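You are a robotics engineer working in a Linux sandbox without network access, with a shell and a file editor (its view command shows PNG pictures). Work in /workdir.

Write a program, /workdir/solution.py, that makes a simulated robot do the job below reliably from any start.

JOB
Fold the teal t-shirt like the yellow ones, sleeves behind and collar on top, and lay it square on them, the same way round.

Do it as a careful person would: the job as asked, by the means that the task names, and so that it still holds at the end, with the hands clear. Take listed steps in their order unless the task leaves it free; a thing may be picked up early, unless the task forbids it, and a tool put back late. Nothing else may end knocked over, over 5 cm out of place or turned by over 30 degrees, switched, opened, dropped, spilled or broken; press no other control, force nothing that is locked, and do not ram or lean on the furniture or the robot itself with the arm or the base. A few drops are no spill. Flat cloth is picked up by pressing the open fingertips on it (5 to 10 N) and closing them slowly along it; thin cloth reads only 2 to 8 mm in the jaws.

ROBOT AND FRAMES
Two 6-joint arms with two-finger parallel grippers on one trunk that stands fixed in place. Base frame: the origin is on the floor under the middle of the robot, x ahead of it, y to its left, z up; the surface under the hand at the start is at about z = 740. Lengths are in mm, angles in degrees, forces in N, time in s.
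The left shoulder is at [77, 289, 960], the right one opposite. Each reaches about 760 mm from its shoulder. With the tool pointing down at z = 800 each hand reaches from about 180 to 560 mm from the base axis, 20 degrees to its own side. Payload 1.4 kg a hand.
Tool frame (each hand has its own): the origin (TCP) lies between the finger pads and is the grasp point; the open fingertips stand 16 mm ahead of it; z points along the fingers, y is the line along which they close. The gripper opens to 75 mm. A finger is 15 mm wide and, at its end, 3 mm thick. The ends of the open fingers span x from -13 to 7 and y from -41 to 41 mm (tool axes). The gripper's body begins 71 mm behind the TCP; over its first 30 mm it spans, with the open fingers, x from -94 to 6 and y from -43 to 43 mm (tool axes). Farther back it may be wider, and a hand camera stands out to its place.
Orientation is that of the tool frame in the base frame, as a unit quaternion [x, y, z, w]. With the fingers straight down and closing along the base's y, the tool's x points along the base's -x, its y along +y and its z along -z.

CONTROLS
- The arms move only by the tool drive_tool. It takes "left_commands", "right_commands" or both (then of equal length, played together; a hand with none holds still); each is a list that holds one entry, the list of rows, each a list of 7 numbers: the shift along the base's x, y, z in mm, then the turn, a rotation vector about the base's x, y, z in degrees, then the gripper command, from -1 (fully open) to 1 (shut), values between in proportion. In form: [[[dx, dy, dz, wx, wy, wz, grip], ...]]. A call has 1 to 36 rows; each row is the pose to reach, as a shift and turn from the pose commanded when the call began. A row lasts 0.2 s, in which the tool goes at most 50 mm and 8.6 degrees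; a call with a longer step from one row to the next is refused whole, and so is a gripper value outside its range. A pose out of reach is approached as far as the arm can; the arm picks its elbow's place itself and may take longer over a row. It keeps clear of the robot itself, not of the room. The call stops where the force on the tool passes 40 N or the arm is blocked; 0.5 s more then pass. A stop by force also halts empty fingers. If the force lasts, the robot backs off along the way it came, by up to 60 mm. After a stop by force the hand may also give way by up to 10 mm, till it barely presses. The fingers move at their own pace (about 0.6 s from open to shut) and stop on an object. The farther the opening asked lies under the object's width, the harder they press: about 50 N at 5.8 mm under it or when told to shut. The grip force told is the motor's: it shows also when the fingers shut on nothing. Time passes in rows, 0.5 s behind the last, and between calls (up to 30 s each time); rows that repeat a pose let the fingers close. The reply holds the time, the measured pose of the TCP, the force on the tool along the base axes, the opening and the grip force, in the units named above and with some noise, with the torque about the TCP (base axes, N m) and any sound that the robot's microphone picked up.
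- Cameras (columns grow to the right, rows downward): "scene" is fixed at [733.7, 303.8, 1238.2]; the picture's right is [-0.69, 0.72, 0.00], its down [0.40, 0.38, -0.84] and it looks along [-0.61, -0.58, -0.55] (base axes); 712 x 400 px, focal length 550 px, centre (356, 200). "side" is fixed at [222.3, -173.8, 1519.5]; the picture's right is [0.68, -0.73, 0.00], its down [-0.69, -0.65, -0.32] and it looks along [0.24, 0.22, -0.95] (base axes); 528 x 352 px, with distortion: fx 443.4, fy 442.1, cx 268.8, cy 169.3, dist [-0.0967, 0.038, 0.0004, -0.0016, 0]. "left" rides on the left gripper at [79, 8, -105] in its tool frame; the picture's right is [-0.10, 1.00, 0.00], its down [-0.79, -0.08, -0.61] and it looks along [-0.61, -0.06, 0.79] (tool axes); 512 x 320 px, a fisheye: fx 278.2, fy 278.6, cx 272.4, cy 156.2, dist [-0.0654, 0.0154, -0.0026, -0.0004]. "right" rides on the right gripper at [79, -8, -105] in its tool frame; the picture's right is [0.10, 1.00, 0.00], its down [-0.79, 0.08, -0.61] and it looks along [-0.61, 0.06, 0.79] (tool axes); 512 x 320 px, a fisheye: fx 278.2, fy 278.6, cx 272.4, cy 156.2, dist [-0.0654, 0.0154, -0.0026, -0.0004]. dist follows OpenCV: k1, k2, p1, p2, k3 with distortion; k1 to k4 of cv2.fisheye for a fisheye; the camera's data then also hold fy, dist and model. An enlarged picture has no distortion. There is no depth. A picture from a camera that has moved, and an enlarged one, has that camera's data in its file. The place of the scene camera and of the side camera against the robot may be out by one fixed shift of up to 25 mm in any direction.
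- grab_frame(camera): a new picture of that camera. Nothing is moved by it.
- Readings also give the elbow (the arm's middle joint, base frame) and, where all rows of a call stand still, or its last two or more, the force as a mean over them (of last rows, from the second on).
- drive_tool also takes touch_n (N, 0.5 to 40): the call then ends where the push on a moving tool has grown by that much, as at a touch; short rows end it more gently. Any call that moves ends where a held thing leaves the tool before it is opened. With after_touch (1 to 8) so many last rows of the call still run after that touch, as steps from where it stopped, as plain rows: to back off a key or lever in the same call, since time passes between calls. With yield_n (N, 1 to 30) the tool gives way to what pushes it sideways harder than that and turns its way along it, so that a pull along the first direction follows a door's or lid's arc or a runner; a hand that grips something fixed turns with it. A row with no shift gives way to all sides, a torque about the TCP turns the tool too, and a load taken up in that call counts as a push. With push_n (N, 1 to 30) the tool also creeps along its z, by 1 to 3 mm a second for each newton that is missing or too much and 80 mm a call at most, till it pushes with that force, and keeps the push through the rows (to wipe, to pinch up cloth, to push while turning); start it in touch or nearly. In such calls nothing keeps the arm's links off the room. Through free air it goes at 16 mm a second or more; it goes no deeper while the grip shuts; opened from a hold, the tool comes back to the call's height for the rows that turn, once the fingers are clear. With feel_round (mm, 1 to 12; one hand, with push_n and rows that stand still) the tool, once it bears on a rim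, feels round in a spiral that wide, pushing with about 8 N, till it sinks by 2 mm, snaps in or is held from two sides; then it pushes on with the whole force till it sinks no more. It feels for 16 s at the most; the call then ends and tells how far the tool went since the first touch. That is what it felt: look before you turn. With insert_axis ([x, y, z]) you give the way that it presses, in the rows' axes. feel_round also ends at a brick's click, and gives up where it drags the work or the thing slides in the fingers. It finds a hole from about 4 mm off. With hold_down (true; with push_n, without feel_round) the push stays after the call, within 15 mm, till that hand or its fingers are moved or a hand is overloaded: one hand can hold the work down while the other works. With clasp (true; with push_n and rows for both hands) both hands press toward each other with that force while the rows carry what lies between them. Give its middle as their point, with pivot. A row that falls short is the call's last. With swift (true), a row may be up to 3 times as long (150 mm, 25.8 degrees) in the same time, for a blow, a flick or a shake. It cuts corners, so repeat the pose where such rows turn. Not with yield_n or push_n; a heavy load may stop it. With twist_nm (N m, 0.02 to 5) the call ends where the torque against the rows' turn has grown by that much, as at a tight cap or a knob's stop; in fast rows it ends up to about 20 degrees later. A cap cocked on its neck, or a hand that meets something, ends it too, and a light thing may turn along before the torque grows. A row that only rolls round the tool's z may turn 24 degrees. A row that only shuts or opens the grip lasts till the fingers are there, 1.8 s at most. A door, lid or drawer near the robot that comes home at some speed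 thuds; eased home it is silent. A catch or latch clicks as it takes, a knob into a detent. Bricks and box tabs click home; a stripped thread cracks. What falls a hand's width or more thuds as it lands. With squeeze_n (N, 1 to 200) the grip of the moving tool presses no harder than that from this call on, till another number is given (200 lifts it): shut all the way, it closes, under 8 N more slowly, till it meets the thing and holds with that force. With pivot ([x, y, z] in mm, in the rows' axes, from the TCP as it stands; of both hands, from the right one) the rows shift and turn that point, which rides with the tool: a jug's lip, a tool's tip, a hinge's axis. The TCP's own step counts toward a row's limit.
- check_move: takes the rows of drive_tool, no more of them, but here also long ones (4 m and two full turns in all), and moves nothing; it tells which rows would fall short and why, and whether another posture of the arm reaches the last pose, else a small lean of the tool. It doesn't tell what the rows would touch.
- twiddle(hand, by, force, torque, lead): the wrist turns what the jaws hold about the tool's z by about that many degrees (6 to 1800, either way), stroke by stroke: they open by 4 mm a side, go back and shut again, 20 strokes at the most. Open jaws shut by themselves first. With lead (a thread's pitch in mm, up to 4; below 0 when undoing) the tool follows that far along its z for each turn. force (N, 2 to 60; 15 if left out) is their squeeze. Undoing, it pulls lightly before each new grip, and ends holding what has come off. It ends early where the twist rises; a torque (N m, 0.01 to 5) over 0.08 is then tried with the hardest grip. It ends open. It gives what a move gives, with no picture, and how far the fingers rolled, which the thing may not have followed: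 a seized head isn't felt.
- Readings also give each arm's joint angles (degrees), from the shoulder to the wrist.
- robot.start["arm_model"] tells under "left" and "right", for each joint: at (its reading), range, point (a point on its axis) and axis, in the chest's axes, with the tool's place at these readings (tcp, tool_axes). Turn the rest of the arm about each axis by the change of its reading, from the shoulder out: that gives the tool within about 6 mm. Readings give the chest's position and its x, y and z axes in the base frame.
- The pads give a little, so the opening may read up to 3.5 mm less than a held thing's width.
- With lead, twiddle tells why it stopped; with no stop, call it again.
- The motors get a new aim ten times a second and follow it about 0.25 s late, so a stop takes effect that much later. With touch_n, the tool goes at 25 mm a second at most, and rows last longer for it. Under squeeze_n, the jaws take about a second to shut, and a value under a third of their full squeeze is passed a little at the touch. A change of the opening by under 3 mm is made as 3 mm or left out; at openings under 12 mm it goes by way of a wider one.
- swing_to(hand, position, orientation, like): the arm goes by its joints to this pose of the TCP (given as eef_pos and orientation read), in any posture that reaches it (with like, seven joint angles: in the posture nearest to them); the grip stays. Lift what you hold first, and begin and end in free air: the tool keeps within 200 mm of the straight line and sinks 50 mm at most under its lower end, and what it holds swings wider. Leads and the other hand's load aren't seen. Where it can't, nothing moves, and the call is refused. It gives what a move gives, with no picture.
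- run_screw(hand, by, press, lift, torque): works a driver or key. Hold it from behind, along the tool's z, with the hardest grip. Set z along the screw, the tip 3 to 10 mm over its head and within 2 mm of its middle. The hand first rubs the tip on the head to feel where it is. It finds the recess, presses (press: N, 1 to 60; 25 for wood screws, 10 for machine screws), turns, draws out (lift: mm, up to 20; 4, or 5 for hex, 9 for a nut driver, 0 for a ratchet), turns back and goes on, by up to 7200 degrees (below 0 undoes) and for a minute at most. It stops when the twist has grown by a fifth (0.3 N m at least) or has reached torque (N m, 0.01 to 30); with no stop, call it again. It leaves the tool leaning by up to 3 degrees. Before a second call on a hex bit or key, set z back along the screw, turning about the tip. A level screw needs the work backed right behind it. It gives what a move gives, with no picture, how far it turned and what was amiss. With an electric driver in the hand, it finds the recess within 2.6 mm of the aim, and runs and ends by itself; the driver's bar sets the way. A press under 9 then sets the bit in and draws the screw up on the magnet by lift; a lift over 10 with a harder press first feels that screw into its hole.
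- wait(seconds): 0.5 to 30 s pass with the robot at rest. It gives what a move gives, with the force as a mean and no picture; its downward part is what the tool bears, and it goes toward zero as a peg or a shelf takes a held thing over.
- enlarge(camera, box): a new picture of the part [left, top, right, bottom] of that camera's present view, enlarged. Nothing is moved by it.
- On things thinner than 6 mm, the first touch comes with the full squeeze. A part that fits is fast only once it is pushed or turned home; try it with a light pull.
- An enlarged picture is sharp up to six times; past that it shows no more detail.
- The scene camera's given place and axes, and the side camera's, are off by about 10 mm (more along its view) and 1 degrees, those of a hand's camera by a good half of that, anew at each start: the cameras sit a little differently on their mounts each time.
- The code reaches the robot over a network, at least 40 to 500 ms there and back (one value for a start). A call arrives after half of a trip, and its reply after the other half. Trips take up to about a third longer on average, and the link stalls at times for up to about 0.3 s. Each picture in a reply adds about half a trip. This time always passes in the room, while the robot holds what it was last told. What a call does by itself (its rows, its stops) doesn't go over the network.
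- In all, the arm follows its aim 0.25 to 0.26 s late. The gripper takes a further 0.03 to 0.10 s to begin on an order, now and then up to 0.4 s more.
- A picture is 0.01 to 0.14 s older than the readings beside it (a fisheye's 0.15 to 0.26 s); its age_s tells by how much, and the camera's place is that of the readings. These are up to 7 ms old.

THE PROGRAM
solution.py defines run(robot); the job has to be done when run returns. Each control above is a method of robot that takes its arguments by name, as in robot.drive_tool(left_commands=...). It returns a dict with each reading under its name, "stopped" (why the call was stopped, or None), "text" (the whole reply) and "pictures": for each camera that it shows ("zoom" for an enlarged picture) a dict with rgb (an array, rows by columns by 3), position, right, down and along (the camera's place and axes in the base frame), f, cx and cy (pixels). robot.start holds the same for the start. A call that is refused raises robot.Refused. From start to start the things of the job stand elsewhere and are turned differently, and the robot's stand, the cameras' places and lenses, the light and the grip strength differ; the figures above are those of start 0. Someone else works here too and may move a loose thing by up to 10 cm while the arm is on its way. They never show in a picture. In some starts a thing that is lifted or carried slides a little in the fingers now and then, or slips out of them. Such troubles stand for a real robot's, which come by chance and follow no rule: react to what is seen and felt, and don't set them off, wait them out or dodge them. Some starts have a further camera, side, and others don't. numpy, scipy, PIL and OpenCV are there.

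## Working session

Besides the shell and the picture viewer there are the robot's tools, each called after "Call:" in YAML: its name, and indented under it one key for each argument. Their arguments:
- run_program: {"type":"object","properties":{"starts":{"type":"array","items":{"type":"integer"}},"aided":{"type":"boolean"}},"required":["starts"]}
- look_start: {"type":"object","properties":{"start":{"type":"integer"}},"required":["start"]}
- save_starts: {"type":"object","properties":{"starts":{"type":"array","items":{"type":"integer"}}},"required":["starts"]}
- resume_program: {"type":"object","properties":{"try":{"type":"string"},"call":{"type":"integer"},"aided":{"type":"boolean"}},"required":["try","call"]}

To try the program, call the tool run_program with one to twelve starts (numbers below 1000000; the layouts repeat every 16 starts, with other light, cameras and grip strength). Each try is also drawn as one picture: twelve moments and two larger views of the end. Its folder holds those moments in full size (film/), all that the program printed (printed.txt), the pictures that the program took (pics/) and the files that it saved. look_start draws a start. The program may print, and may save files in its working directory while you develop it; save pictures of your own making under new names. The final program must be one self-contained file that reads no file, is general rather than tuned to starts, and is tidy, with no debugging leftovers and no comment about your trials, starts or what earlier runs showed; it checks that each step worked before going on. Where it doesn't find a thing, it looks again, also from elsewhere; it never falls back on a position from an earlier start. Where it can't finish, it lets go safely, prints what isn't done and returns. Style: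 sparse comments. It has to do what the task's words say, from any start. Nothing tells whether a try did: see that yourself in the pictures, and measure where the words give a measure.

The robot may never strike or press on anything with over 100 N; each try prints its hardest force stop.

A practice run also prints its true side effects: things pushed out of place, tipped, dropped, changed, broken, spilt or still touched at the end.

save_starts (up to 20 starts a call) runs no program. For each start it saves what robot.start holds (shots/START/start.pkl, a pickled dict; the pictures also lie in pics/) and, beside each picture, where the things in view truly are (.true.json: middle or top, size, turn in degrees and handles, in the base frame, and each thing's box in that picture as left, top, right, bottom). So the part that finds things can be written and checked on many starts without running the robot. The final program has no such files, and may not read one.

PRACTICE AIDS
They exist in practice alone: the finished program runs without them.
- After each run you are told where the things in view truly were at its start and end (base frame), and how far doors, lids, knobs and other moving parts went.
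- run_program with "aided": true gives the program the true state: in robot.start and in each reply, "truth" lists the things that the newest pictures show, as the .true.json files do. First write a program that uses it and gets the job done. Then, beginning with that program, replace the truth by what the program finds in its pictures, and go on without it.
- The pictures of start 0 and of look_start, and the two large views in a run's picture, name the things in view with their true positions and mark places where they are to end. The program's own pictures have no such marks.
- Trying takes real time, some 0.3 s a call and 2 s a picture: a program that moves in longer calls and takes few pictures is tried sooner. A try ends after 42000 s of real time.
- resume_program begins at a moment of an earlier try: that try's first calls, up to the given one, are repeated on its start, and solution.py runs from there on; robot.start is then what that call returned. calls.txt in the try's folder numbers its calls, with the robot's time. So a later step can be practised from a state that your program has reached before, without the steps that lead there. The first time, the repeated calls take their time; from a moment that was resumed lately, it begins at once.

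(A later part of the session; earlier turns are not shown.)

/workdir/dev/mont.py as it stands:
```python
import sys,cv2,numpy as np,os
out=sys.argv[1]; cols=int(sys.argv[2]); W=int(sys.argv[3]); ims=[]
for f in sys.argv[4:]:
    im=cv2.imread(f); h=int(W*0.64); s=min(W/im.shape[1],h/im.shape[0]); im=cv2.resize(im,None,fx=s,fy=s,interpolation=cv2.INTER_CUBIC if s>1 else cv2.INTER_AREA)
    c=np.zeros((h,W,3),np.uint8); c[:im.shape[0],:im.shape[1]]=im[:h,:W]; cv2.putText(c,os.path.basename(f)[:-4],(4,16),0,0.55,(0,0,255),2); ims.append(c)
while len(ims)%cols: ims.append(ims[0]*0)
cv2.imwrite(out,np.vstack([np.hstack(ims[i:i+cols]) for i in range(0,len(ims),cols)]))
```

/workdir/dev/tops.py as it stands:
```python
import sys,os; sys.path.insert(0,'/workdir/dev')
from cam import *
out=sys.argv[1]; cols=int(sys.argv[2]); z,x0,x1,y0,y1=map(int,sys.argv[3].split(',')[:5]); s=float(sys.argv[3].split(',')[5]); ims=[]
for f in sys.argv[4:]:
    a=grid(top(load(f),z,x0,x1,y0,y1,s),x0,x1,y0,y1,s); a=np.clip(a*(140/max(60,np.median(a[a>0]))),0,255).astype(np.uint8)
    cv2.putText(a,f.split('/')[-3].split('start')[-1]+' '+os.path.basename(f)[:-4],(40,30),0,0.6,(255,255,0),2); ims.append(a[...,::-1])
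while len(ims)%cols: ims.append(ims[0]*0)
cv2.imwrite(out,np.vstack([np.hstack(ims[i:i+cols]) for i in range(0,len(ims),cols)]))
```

Call:
run_program:
  starts: [1,17,33,49,65,81,97,113,129,145,161,177]
  aided: true

```text
start 1: the program ran to its end; ended at 139 s after 52 calls; force stops 0; side effects: none; picture: runs/008_start1/film.png
truly, at the start (base frame, mm): teal t-shirt middle [474.0, -15.0, 742.0], its own corners (two of the hem, then the upper outer ends) [[243.0, 152.0, 742.0], [243.0, -181.0, 742.0], [589.0, -267.0, 743.0], [589.0, 237.0, 743.0]], the middle of its top edge [677.0, -15.0, 742.0], 100% lying open; folded yellow t-shirt middle [423.0, -389.0, 771.0], turned -90.0 degrees; folded yellow t-shirt middle [433.0, -386.0, 750.0], turned -93.0 degrees; wooden tray middle [403.0, 425.0, 752.0], turned -90.0 degrees
truly, at the end (base frame, mm): teal t-shirt middle [382.0, -371.0, 791.0], its own corners (two of the hem, then the upper outer ends) [[486.0, -328.0, 789.0], [465.0, -452.0, 789.0], [442.0, -384.0, 790.0], [428.0, -409.0, 786.0]], the middle of its top edge [490.0, -402.0, 783.0], 31% lying open; folded yellow t-shirt middle [398.0, -379.0, 771.0], turned -103.0 degrees; wooden tray middle [403.0, 425.0, 752.0], turned -90.0 degrees; folded yellow t-shirt middle [405.0, -382.0, 750.0], turned -102.0 degrees

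start 17: the program ran to its end; ended at 111 s after 52 calls; force stops 0; side effects: none; picture: runs/008_start17/film.png
truly, at the start (base frame, mm): teal t-shirt middle [474.0, -15.0, 742.0], its own corners (two of the hem, then the upper outer ends) [[243.0, 152.0, 742.0], [243.0, -181.0, 742.0], [589.0, -267.0, 743.0], [589.0, 237.0, 743.0]], the middle of its top edge [677.0, -15.0, 742.0], 100% lying open; folded yellow t-shirt middle [423.0, -389.0, 771.0], turned -90.0 degrees; folded yellow t-shirt middle [433.0, -386.0, 750.0], turned -93.0 degrees; wooden tray middle [403.0, 425.0, 752.0], turned -90.0 degrees
truly, at the end (base frame, mm): teal t-shirt middle [385.0, -366.0, 790.0], its own corners (two of the hem, then the upper outer ends) [[486.0, -281.0, 756.0], [463.0, -459.0, 792.0], [439.0, -364.0, 791.0], [439.0, -394.0, 786.0]], the middle of its top edge [494.0, -400.0, 783.0], 31% lying open; wooden tray middle [403.0, 425.0, 752.0], turned -90.0 degrees; folded yellow t-shirt middle [405.0, -385.0, 750.0], turned -108.0 degrees

start 33: the program ran to its end; ended at 111 s after 48 calls; force stops 0; side effects: none; picture: runs/008_start33/film.png
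truly, at the start (base frame, mm): teal t-shirt middle [474.0, -15.0, 742.0], its own corners (two of the hem, then the upper outer ends) [[242.0, 152.0, 742.0], [243.0, -181.0, 742.0], [589.0, -267.0, 743.0], [589.0, 238.0, 743.0]], the middle of its top edge [677.0, -15.0, 742.0], 100% lying open; folded yellow t-shirt middle [423.0, -389.0, 771.0], turned -90.0 degrees; wooden tray middle [403.0, 425.0, 752.0], turned -90.0 degrees; folded yellow t-shirt middle [433.0, -386.0, 750.0], turned -93.0 degrees
truly, at the end (base frame, mm): teal t-shirt middle [382.0, -369.0, 791.0], its own corners (two of the hem, then the upper outer ends) [[484.0, -326.0, 790.0], [415.0, -502.0, 767.0], [447.0, -411.0, 788.0], [467.0, -371.0, 787.0]], the middle of its top edge [492.0, -410.0, 783.0], 33% lying open; folded yellow t-shirt middle [393.0, -384.0, 771.0], turned -106.0 degrees; wooden tray middle [403.0, 425.0, 752.0], turned -90.0 degrees; folded yellow t-shirt middle [403.0, -384.0, 750.0], turned -104.0 degrees

start 49: the program ran to its end; ended at 98 s after 59 calls; force stops 0; side effects: none; picture: runs/008_start49/film.png
truly, at the start (base frame, mm): teal t-shirt middle [474.0, -15.0, 742.0], its own corners (two of the hem, then the upper outer ends) [[243.0, 152.0, 742.0], [243.0, -181.0, 742.0], [589.0, -267.0, 743.0], [589.0, 237.0, 743.0]], the middle of its top edge [677.0, -15.0, 742.0], 100% lying open; folded yellow t-shirt middle [423.0, -389.0, 771.0], turned -90.0 degrees; folded yellow t-shirt middle [433.0, -386.0, 750.0], turned -93.0 degrees; wooden tray middle [403.0, 425.0, 752.0], turned -90.0 degrees
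truly, at the end (base frame, mm): teal t-shirt middle [429.0, -159.0, 760.0], its own corners (two of the hem, then the upper outer ends) [[289.0, -119.0, 742.0], [327.0, -113.0, 746.0], [470.0, -178.0, 766.0], [502.0, -234.0, 764.0]], the middle of its top edge [545.0, -199.0, 742.0], 24% lying open; wooden tray middle [403.0, 425.0, 752.0], turned -90.0 degrees; folded yellow t-shirt middle [423.0, -373.0, 771.0], turned -84.0 degrees; folded yellow t-shirt middle [434.0, -368.0, 750.0], turned -87.0 degrees

start 65: the program ran to its end; ended at 118 s after 59 calls; force stops 2, the hardest at 51 N; side effects: shirt pile was pushed out of place; shirt pile was pushed out of place; picture: runs/008_start65/film.png
truly, at the start (base frame, mm): teal t-shirt middle [474.0, -15.0, 742.0], its own corners (two of the hem, then the upper outer ends) [[243.0, 152.0, 742.0], [243.0, -181.0, 742.0], [589.0, -267.0, 743.0], [589.0, 237.0, 743.0]], the middle of its top edge [677.0, -15.0, 742.0], 100% lying open; folded yellow t-shirt middle [423.0, -389.0, 771.0], turned -90.0 degrees; folded yellow t-shirt middle [433.0, -386.0, 750.0], turned -93.0 degrees; wooden tray middle [403.0, 425.0, 752.0], turned -90.0 degrees
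truly, at the end (base frame, mm): teal t-shirt middle [448.0, -286.0, 764.0], its own corners (two of the hem, then the upper outer ends) [[441.0, -119.0, 742.0], [372.0, -147.0, 742.0], [510.0, -324.0, 745.0], [464.0, -387.0, 766.0]], the middle of its top edge [518.0, -401.0, 758.0], 31% lying open; wooden tray middle [403.0, 425.0, 752.0], turned -90.0 degrees; folded yellow t-shirt middle [367.0, -382.0, 750.0], turned -116.0 degrees; folded yellow t-shirt middle [294.0, -371.0, 771.0], turned -96.0 degrees

start 81: the program ran to its end; ended at 124 s after 60 calls; force stops 1, the hardest at 54 N; side effects: none; picture: runs/008_start81/film.png
truly, at the start (base frame, mm): teal t-shirt middle [474.0, -15.0, 742.0], its own corners (two of the hem, then the upper outer ends) [[243.0, 152.0, 742.0], [243.0, -181.0, 742.0], [589.0, -267.0, 743.0], [589.0, 237.0, 743.0]], the middle of its top edge [677.0, -15.0, 742.0], 100% lying open; folded yellow t-shirt middle [423.0, -389.0, 771.0], turned -90.0 degrees; folded yellow t-shirt middle [433.0, -386.0, 750.0], turned -93.0 degrees; wooden tray middle [403.0, 425.0, 752.0], turned -90.0 degrees
truly, at the end (base frame, mm): teal t-shirt middle [423.0, -317.0, 777.0], its own corners (two of the hem, then the upper outer ends) [[523.0, -272.0, 742.0], [454.0, -388.0, 794.0], [493.0, -327.0, 792.0], [502.0, -327.0, 783.0]], the middle of its top edge [540.0, -367.0, 782.0], 31% lying open; wooden tray middle [403.0, 425.0, 752.0], turned -90.0 degrees; folded yellow t-shirt middle [425.0, -411.0, 771.0], turned -90.0 degrees; folded yellow t-shirt middle [402.0, -396.0, 750.0], turned -105.0 degrees

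start 97: the program ran to its end; ended at 122 s after 59 calls; force stops 0; side effects: none; picture: runs/008_start97/film.png
truly, at the start (base frame, mm): teal t-shirt middle [474.0, -15.0, 742.0], its own corners (two of the hem, then the upper outer ends) [[243.0, 152.0, 742.0], [243.0, -181.0, 742.0], [589.0, -267.0, 743.0], [589.0, 237.0, 743.0]], the middle of its top edge [677.0, -15.0, 742.0], 100% lying open; folded yellow t-shirt middle [423.0, -389.0, 771.0], turned -90.0 degrees; folded yellow t-shirt middle [433.0, -386.0, 750.0], turned -93.0 degrees
truly, at the end (base frame, mm): teal t-shirt middle [415.0, -272.0, 766.0], its own corners (two of the hem, then the upper outer ends) [[499.0, -139.0, 748.0], [524.0, -299.0, 765.0], [444.0, -300.0, 766.0], [503.0, -258.0, 754.0]], the middle of its top edge [487.0, -374.0, 783.0], 34% lying open; folded yellow t-shirt middle [410.0, -396.0, 771.0], turned -94.0 degrees; wooden tray middle [403.0, 425.0, 752.0], turned -90.0 degrees; folded yellow t-shirt middle [421.0, -398.0, 750.0], turned -98.0 degrees

start 113: the program ran to its end; ended at 131 s after 60 calls; force stops 4, the hardest at 42 N; side effects: shirt pile was pushed out of place; shirt pile was pushed out of place; picture: runs/008_start113/film.png
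truly, at the start (base frame, mm): teal t-shirt middle [474.0, -15.0, 742.0], its own corners (two of the hem, then the upper outer ends) [[243.0, 152.0, 742.0], [243.0, -181.0, 742.0], [589.0, -267.0, 743.0], [589.0, 237.0, 743.0]], the middle of its top edge [677.0, -15.0, 742.0], 100% lying open; folded yellow t-shirt middle [423.0, -389.0, 771.0], turned -90.0 degrees; folded yellow t-shirt middle [433.0, -386.0, 750.0], turned -93.0 degrees; wooden tray middle [403.0, 425.0, 752.0], turned -90.0 degrees
truly, at the end (base frame, mm): teal t-shirt middle [567.0, -42.0, 755.0], its own corners (two of the hem, then the upper outer ends) [[440.0, -77.0, 744.0], [611.0, -140.0, 742.0], [629.0, 15.0, 745.0], [602.0, -53.0, 741.0]], the middle of its top edge [703.0, -40.0, 742.0], 34% lying open; wooden tray middle [403.0, 425.0, 752.0], turned -90.0 degrees; folded yellow t-shirt middle [362.0, -207.0, 750.0], turned -76.0 degrees; folded yellow t-shirt middle [317.0, -163.0, 771.0], turned -70.0 degrees

start 129: the program ran to its end; ended at 136 s after 59 calls; force stops 1, the hardest at 41 N; side effects: shirt pile was pushed out of place; shirt pile was pushed out of place; picture: runs/008_start129/film.png
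truly, at the start (base frame, mm): teal t-shirt middle [474.0, -15.0, 742.0], its own corners (two of the hem, then the upper outer ends) [[243.0, 152.0, 742.0], [243.0, -181.0, 742.0], [589.0, -267.0, 743.0], [589.0, 237.0, 743.0]], the middle of its top edge [677.0, -15.0, 742.0], 100% lying open; folded yellow t-shirt middle [423.0, -389.0, 771.0], turned -90.0 degrees; folded yellow t-shirt middle [433.0, -386.0, 750.0], turned -93.0 degrees; wooden tray middle [403.0, 425.0, 752.0], turned -90.0 degrees
truly, at the end (base frame, mm): teal t-shirt middle [306.0, 9.0, 776.0], its own corners (two of the hem, then the upper outer ends) [[345.0, 25.0, 762.0], [280.0, 103.0, 763.0], [347.0, 42.0, 761.0], [381.0, -40.0, 762.0]], the middle of its top edge [426.0, 42.0, 742.0], 26% lying open; wooden tray middle [403.0, 425.0, 752.0], turned -90.0 degrees; folded yellow t-shirt middle [257.0, -140.0, 771.0], turned -42.0 degrees; folded yellow t-shirt middle [298.0, -79.0, 750.0], turned -70.0 degrees

start 145: the program ran to its end; ended at 113 s after 61 calls; force stops 1, the hardest at 52 N; side effects: shirt pile was pushed out of place; shirt pile was pushed out of place; picture: runs/008_start145/film.png
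truly, at the start (base frame, mm): teal t-shirt middle [474.0, -15.0, 742.0], its own corners (two of the hem, then the upper outer ends) [[242.0, 152.0, 742.0], [243.0, -181.0, 742.0], [589.0, -267.0, 743.0], [589.0, 238.0, 743.0]], the middle of its top edge [677.0, -15.0, 742.0], 100% lying open; wooden tray middle [403.0, 425.0, 752.0], turned -90.0 degrees; folded yellow t-shirt middle [423.0, -389.0, 771.0], turned -90.0 degrees; folded yellow t-shirt middle [433.0, -386.0, 750.0], turned -93.0 degrees
truly, at the end (base frame, mm): teal t-shirt middle [461.0, -243.0, 781.0], its own corners (two of the hem, then the upper outer ends) [[398.0, -44.0, 742.0], [315.0, -135.0, 753.0], [489.0, -315.0, 790.0], [523.0, -327.0, 755.0]], the middle of its top edge [515.0, -393.0, 768.0], 28% lying open; folded yellow t-shirt middle [534.0, -153.0, 771.0], turned -55.0 degrees; folded yellow t-shirt middle [509.0, -190.0, 750.0], turned -75.0 degrees; wooden tray middle [403.0, 425.0, 752.0], turned -90.0 degrees

start 161: the program ran to its end; ended at 134 s after 59 calls; force stops 3, the hardest at 144 N; side effects: shirt pile was pushed out of place; shirt pile was pushed out of place; picture: runs/008_start161/film.png
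truly, at the start (base frame, mm): teal t-shirt middle [474.0, -15.0, 742.0], its own corners (two of the hem, then the upper outer ends) [[243.0, 152.0, 742.0], [243.0, -181.0, 742.0], [589.0, -267.0, 743.0], [589.0, 237.0, 743.0]], the middle of its top edge [677.0, -15.0, 742.0], 100% lying open; folded yellow t-shirt middle [423.0, -389.0, 771.0], turned -90.0 degrees; folded yellow t-shirt middle [433.0, -386.0, 750.0], turned -93.0 degrees; wooden tray middle [403.0, 425.0, 752.0], turned -90.0 degrees
truly, at the end (base frame, mm): teal t-shirt middle [358.0, -105.0, 779.0], its own corners (two of the hem, then the upper outer ends) [[331.0, -58.0, 767.0], [409.0, -41.0, 749.0], [390.0, -59.0, 773.0], [429.0, -124.0, 782.0]], the middle of its top edge [458.0, -43.0, 742.0], 28% lying open; wooden tray middle [403.0, 425.0, 752.0], turned -90.0 degrees; folded yellow t-shirt middle [367.0, -221.0, 771.0], turned -40.0 degrees; folded yellow t-shirt middle [380.0, -174.0, 750.0], turned -73.0 degrees

start 177: the program ran to its end; ended at 141 s after 60 calls; force stops 0; side effects: shirt pile was pushed out of place; picture: runs/008_start177/film.png
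truly, at the start (base frame, mm): teal t-shirt middle [474.0, -15.0, 742.0], its own corners (two of the hem, then the upper outer ends) [[242.0, 152.0, 742.0], [243.0, -181.0, 742.0], [589.0, -267.0, 743.0], [589.0, 238.0, 743.0]], the middle of its top edge [677.0, -15.0, 742.0], 100% lying open; folded yellow t-shirt middle [423.0, -389.0, 771.0], turned -90.0 degrees; folded yellow t-shirt middle [433.0, -386.0, 750.0], turned -93.0 degrees; wooden tray middle [403.0, 425.0, 752.0], turned -90.0 degrees
truly, at the end (base frame, mm): teal t-shirt middle [331.0, 14.0, 783.0], its own corners (two of the hem, then the upper outer ends) [[360.0, 85.0, 748.0], [434.0, -18.0, 788.0], [375.0, 58.0, 765.0], [393.0, 12.0, 789.0]], the middle of its top edge [437.0, 51.0, 758.0], 26% lying open; wooden tray middle [403.0, 425.0, 752.0], turned -90.0 degrees; folded yellow t-shirt middle [340.0, -65.0, 771.0], turned -91.0 degrees; folded yellow t-shirt middle [352.0, -67.0, 750.0], turned -93.0 degrees
```

```bash
cd /workdir; grep -v '^     l tip' runs/008_start1/log.txt | tail -52 | cut -c1-330; ls runs/008_start1/pics | grep png | tr '\n' ' '
```

```text
     r tip=[470.0, -177.0, 743.0] err=[4.0, 1.0, 12.0] [-0.0, -1.0, -1.0] F=[0.0, 0.4, 3.3] w=48.4
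[10] pinch t=41.1 real=1273  
     r tip=[462.0, -176.0, 743.0] err=[21.0, 3.0, 12.0] [0.0, -4.0, -0.0] F=[6.1, 1.8, 4.0] w=3.1
[11] fold t=46.6 real=1441  
     r tip=[466.0, -177.0, 757.0] err=[2.0, 4.0, 5.0] [0.0, -2.0, -0.0] F=[-8.1, -1.2, -0.3] w=3.1
[12] release t=48.7 real=1494  
     r tip=[472.0, -177.0, 838.0] err=[2.0, 4.0, -14.0] [-0.0, -0.0, -0.0] F=[-1.1, 0.7, -2.1] w=25.1
[13] go t=50.5 real=1498  
     r tip=[388.0, -99.0, 968.0] err=[8.0, 1.0, -2.0] [-0.0, -1.0, 2.0] F=[6.5, 3.4, 2.9] w=74.8
   [16] truth {"centre":[387,22,747],"top_z":765,"own_corners":[[348,-212,742],[449,-201,742],[341,134,745],[428,120,741]],"lies_open":0.55,"neck":[375,219,742]} pile [([433.0, -386.0], -3.0), ([423.0, -389.0], 0.0)]
[17] approach t=57.0 real=1521  
     r tip=[412.0, -130.0, 759.0] err=[-3.0, 5.0, 9.0] [1.0, 1.0, -0.0] F=[-0.2, 1.1, 2.1] w=74.8
[18] turn t=63.1 real=1771  
     r tip=[309.0, 115.0, 801.0] err=[5.0, -3.0, -19.0] [-1.0, -0.0, 0.0] F=[0.2, 0.7, -1.1] w=74.8
[19] go t=66.4 real=1780  
     r tip=[434.0, 20.0, 951.0] err=[-1.0, -0.0, -19.0] [-2.0, 1.0, -2.0] F=[0.0, 0.2, -4.0] w=74.8
   [22] truth {"centre":[473,120,746],"top_z":763,"own_corners":[[243,167,742],[247,74,742],[589,158,745],[568,70,741]],"lies_open":0.54,"neck":[670,118,742]} pile [([433.0, -386.0], -3.0), ([423.0, -389.0], 0.0)]
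[23] down t=74.2 real=1803  
     r tip=[453.0, -517.0, 762.0] err=[-0.0, -3.0, 12.0] [-1.0, -0.0, 0.0] F=[0.0, -1.3, 2.2] w=74.8
[24] push t=80.5 real=1828  
     r tip=[392.0, -256.0, 868.0] err=[-0.0, -0.0, -12.0] [-1.0, 0.0, -0.0] F=[-0.2, 2.0, -2.3] w=74.8
   [26] truth {"centre":[473,120,746],"top_z":763,"own_corners":[[243,167,742],[247,74,742],[589,158,745],[568,70,741]],"lies_open":0.54,"neck":[670,118,742]} pile [([400.0, -145.0], -4.0), ([391.0, -144.0], -2.0)]
[27] go t=84.7 real=1840  
     r tip=[390.0, -253.0, 898.0] err=[-3.0, 3.0, -2.0] [1.0, 1.0, -3.0] F=[-2.4, -1.4, -1.2] w=74.8
[28] press t=89.7 real=1887  
     r tip=[454.0, 59.0, 751.0] err=[8.0, 2.0, 17.0] [1.0, -2.0, -1.0] F=[0.2, 0.0, 3.6] w=62.7
[29] pinch t=97.4 real=2132  
     r tip=[455.0, 60.0, 751.0] err=[7.0, 3.0, 17.0] [1.0, -2.0, -1.0] F=[-2.0, -1.8, 4.9] w=5.3
[30] slide t=103.1 real=2405  
     r tip=[625.0, -219.0, 883.0] err=[-3.0, -1.0, -17.0] [-0.0, 3.0, -2.0] F=[7.7, 0.3, -0.9] w=5.1
   [33] truth {"centre":[637,-134,810],"top_z":918,"own_corners":[[608,-52,742],[555,-144,742],[629,-123,746],[615,-151,754]],"lies_open":0.21,"neck":[712,-118,742]} pile [([400.0, -145.0], -4.0), ([391.0, -144.0], -2.0)]
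[34] drag t=108.1 real=2594  
     r tip=[414.0, -208.0, 895.0] err=[5.0, 1.0, 0.0] [0.0, 0.0, 1.0] F=[4.1, -0.8, 0.8] w=5.1
   [36] truth {"centre":[465,-142,819],"top_z":908,"own_corners":[[522,-83,743],[534,-204,748],[516,-143,781],[505,-171,784]],"lies_open":0.22,"neck":[546,-153,742]} pile [([400.0, -145.0], -4.0), ([391.0, -144.0], -2.0)]
[37] lay t=111.8 real=2709  
     r tip=[294.0, -205.0, 807.0] err=[5.0, 1.0, 5.0] [-0.0, -1.0, 1.0] F=[0.0, -1.8, 3.4] w=5.1
[38] release t=113.9 real=2767  
     r tip=[283.0, -219.0, 895.0] err=[10.0, 3.0, -0.0] [0.0, -3.0, -1.0] F=[-0.5, 2.5, -1.8] w=35.0
[39] go t=115.6 real=2772  
     r tip=[410.0, -243.0, 999.0] err=[19.0, 12.0, -1.0] [2.0, -6.0, 2.0] F=[-1.9, -0.1, -1.9] w=75.0
   [42] truth {"centre":[373,-139,791],"top_z":815,"own_corners":[[467,-78,789],[470,-204,790],[436,-141,791],[426,-168,786]],"lies_open":0.32,"neck":[486,-150,784]} pile [([400.0, -145.0], -4.0), ([391.0, -144.0], -2.0)]
   [43] truth {"centre":[373,-139,791],"top_z":815,"own_corners":[[467,-78,789],[470,-204,790],[436,-141,791],[426,-168,786]],"lies_open":0.32,"neck":[486,-150,784]} pile [([400.0, -145.0], -4.0), ([391.0, -144.0], -2.0)]
[44] down t=123.7 real=2805  
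     r tip=[389.0, -16.0, 763.0] err=[-0.0, 2.0, 13.0] [1.0, -0.0, -1.0] F=[-1.2, -0.7, 2.1] w=75.0
[45] push t=130.0 real=2943  
     r tip=[421.0, -255.0, 868.0] err=[0.0, -1.0, -12.0] [1.0, 0.0, 0.0] F=[0.2, -1.6, -2.8] w=75.0
   [47] truth {"centre":[382,-371,791],"top_z":815,"own_corners":[[486,-328,789],[465,-452,789],[442,-384,790],[428,-409,786]],"lies_open":0.31,"neck":[490,-402,783]} pile [([405.0, -382.0], -12.0), ([398.0, -379.0], -13.0)]
[48] go t=134.2 real=2955  
     r tip=[419.0, -257.0, 894.0] err=[-1.0, -3.0, -6.0] [-1.0, 2.0, 3.0] F=[6.9, 1.2, 0.6] w=75.0
[49] go t=136.7 real=2960  
     r tip=[414.0, -292.0, 989.0] err=[1.0, 4.0, -11.0] [1.0, 1.0, 3.0] F=[-0.1, 0.8, -3.1] w=75.0
   [52] truth {"centre":[382,-371,791],"top_z":815,"own_corners":[[486,-328,789],[465,-452,789],[442,-384,790],[428,-409,786]],"lies_open":0.31,"neck":[490,-402,783]} pile [([405.0, -382.0], -12.0), ([398.0, -379.0], -13.0)]
000_left.png 000_right.png 000_scene.png 000_side.png 004_left.png 012_left.png 020_scene.png 021_left.png 022_right.png 028_scene.png 029_left.png 030_right.png 035_scene.png 036_right.png 044_scene.png 045_left.png 046_right.png 048_scene.png 049_left.png 054_scene.png 055_left.png 056_right.png 057_side.png 061_scene.png 062_right.png 065_scene.png 066_side.png 067_right.png 
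```

View /workdir/runs/008_start1/film.png

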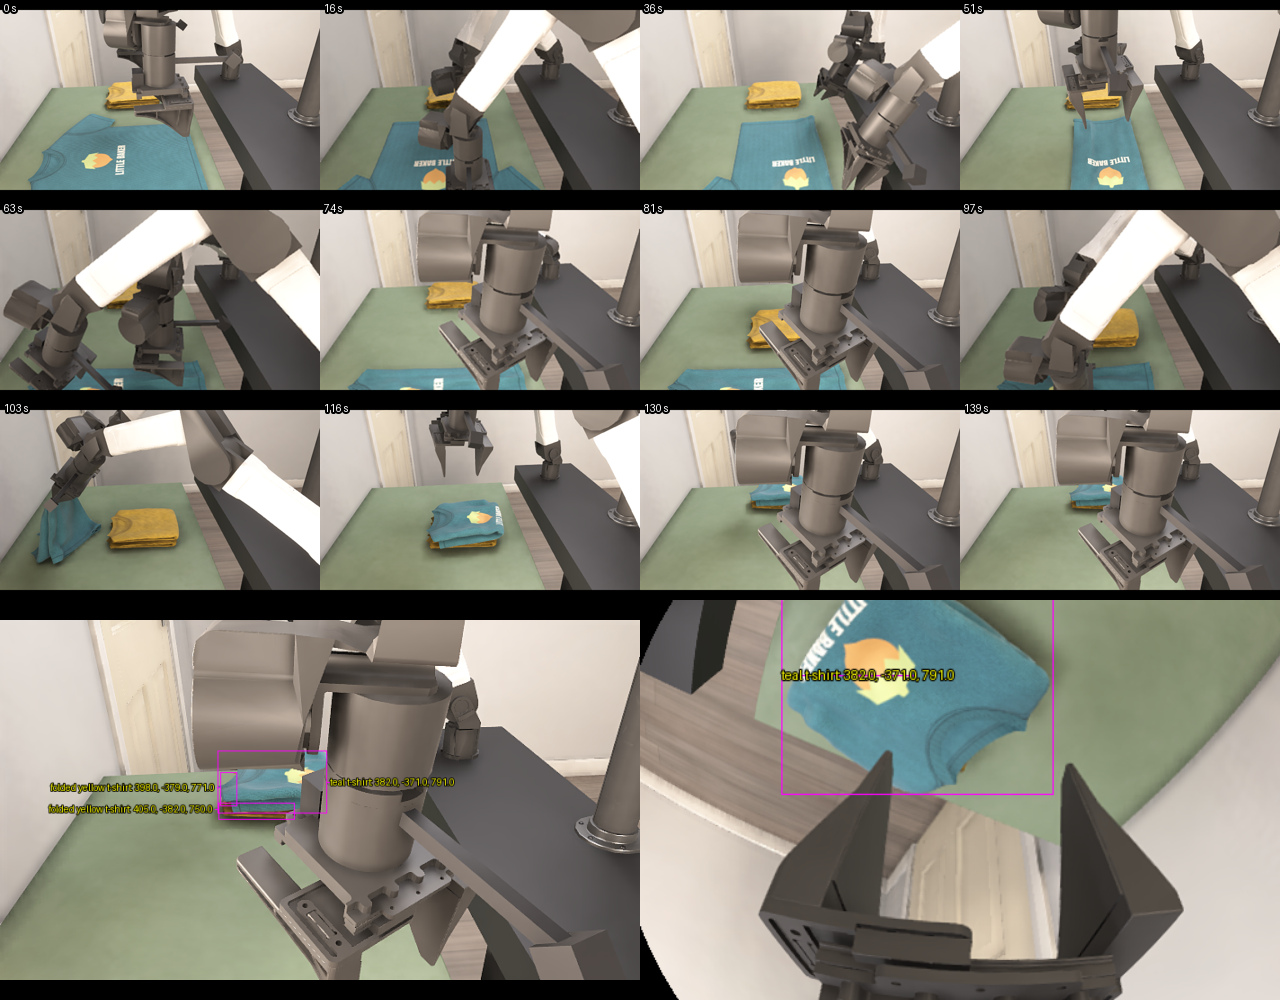

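```bash
cd /workdir; f(){ ls runs/008_start$1/pics/*_$2.png | tail -$3 | head -1; }; python3 dev/mont.py /tmp/a.png 3 620 $(for s in 1 17 33; do f $s scene 3; f $s left 1; f $s right 3; done) && python3 dev/tops.py /tmp/b.png 3 795,220,560,-300,20,1.6 $(for s in 1 17 33; do f $s left 1; f $s right 3; f $s side 2; done); ls -la /tmp/a.png /tmp/b.png
```

```text
-rw-r--r-- 1 agent agent 2726538 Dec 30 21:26 /tmp/a.png
-rw-r--r-- 1 agent agent 2620032 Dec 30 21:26 /tmp/b.png
```

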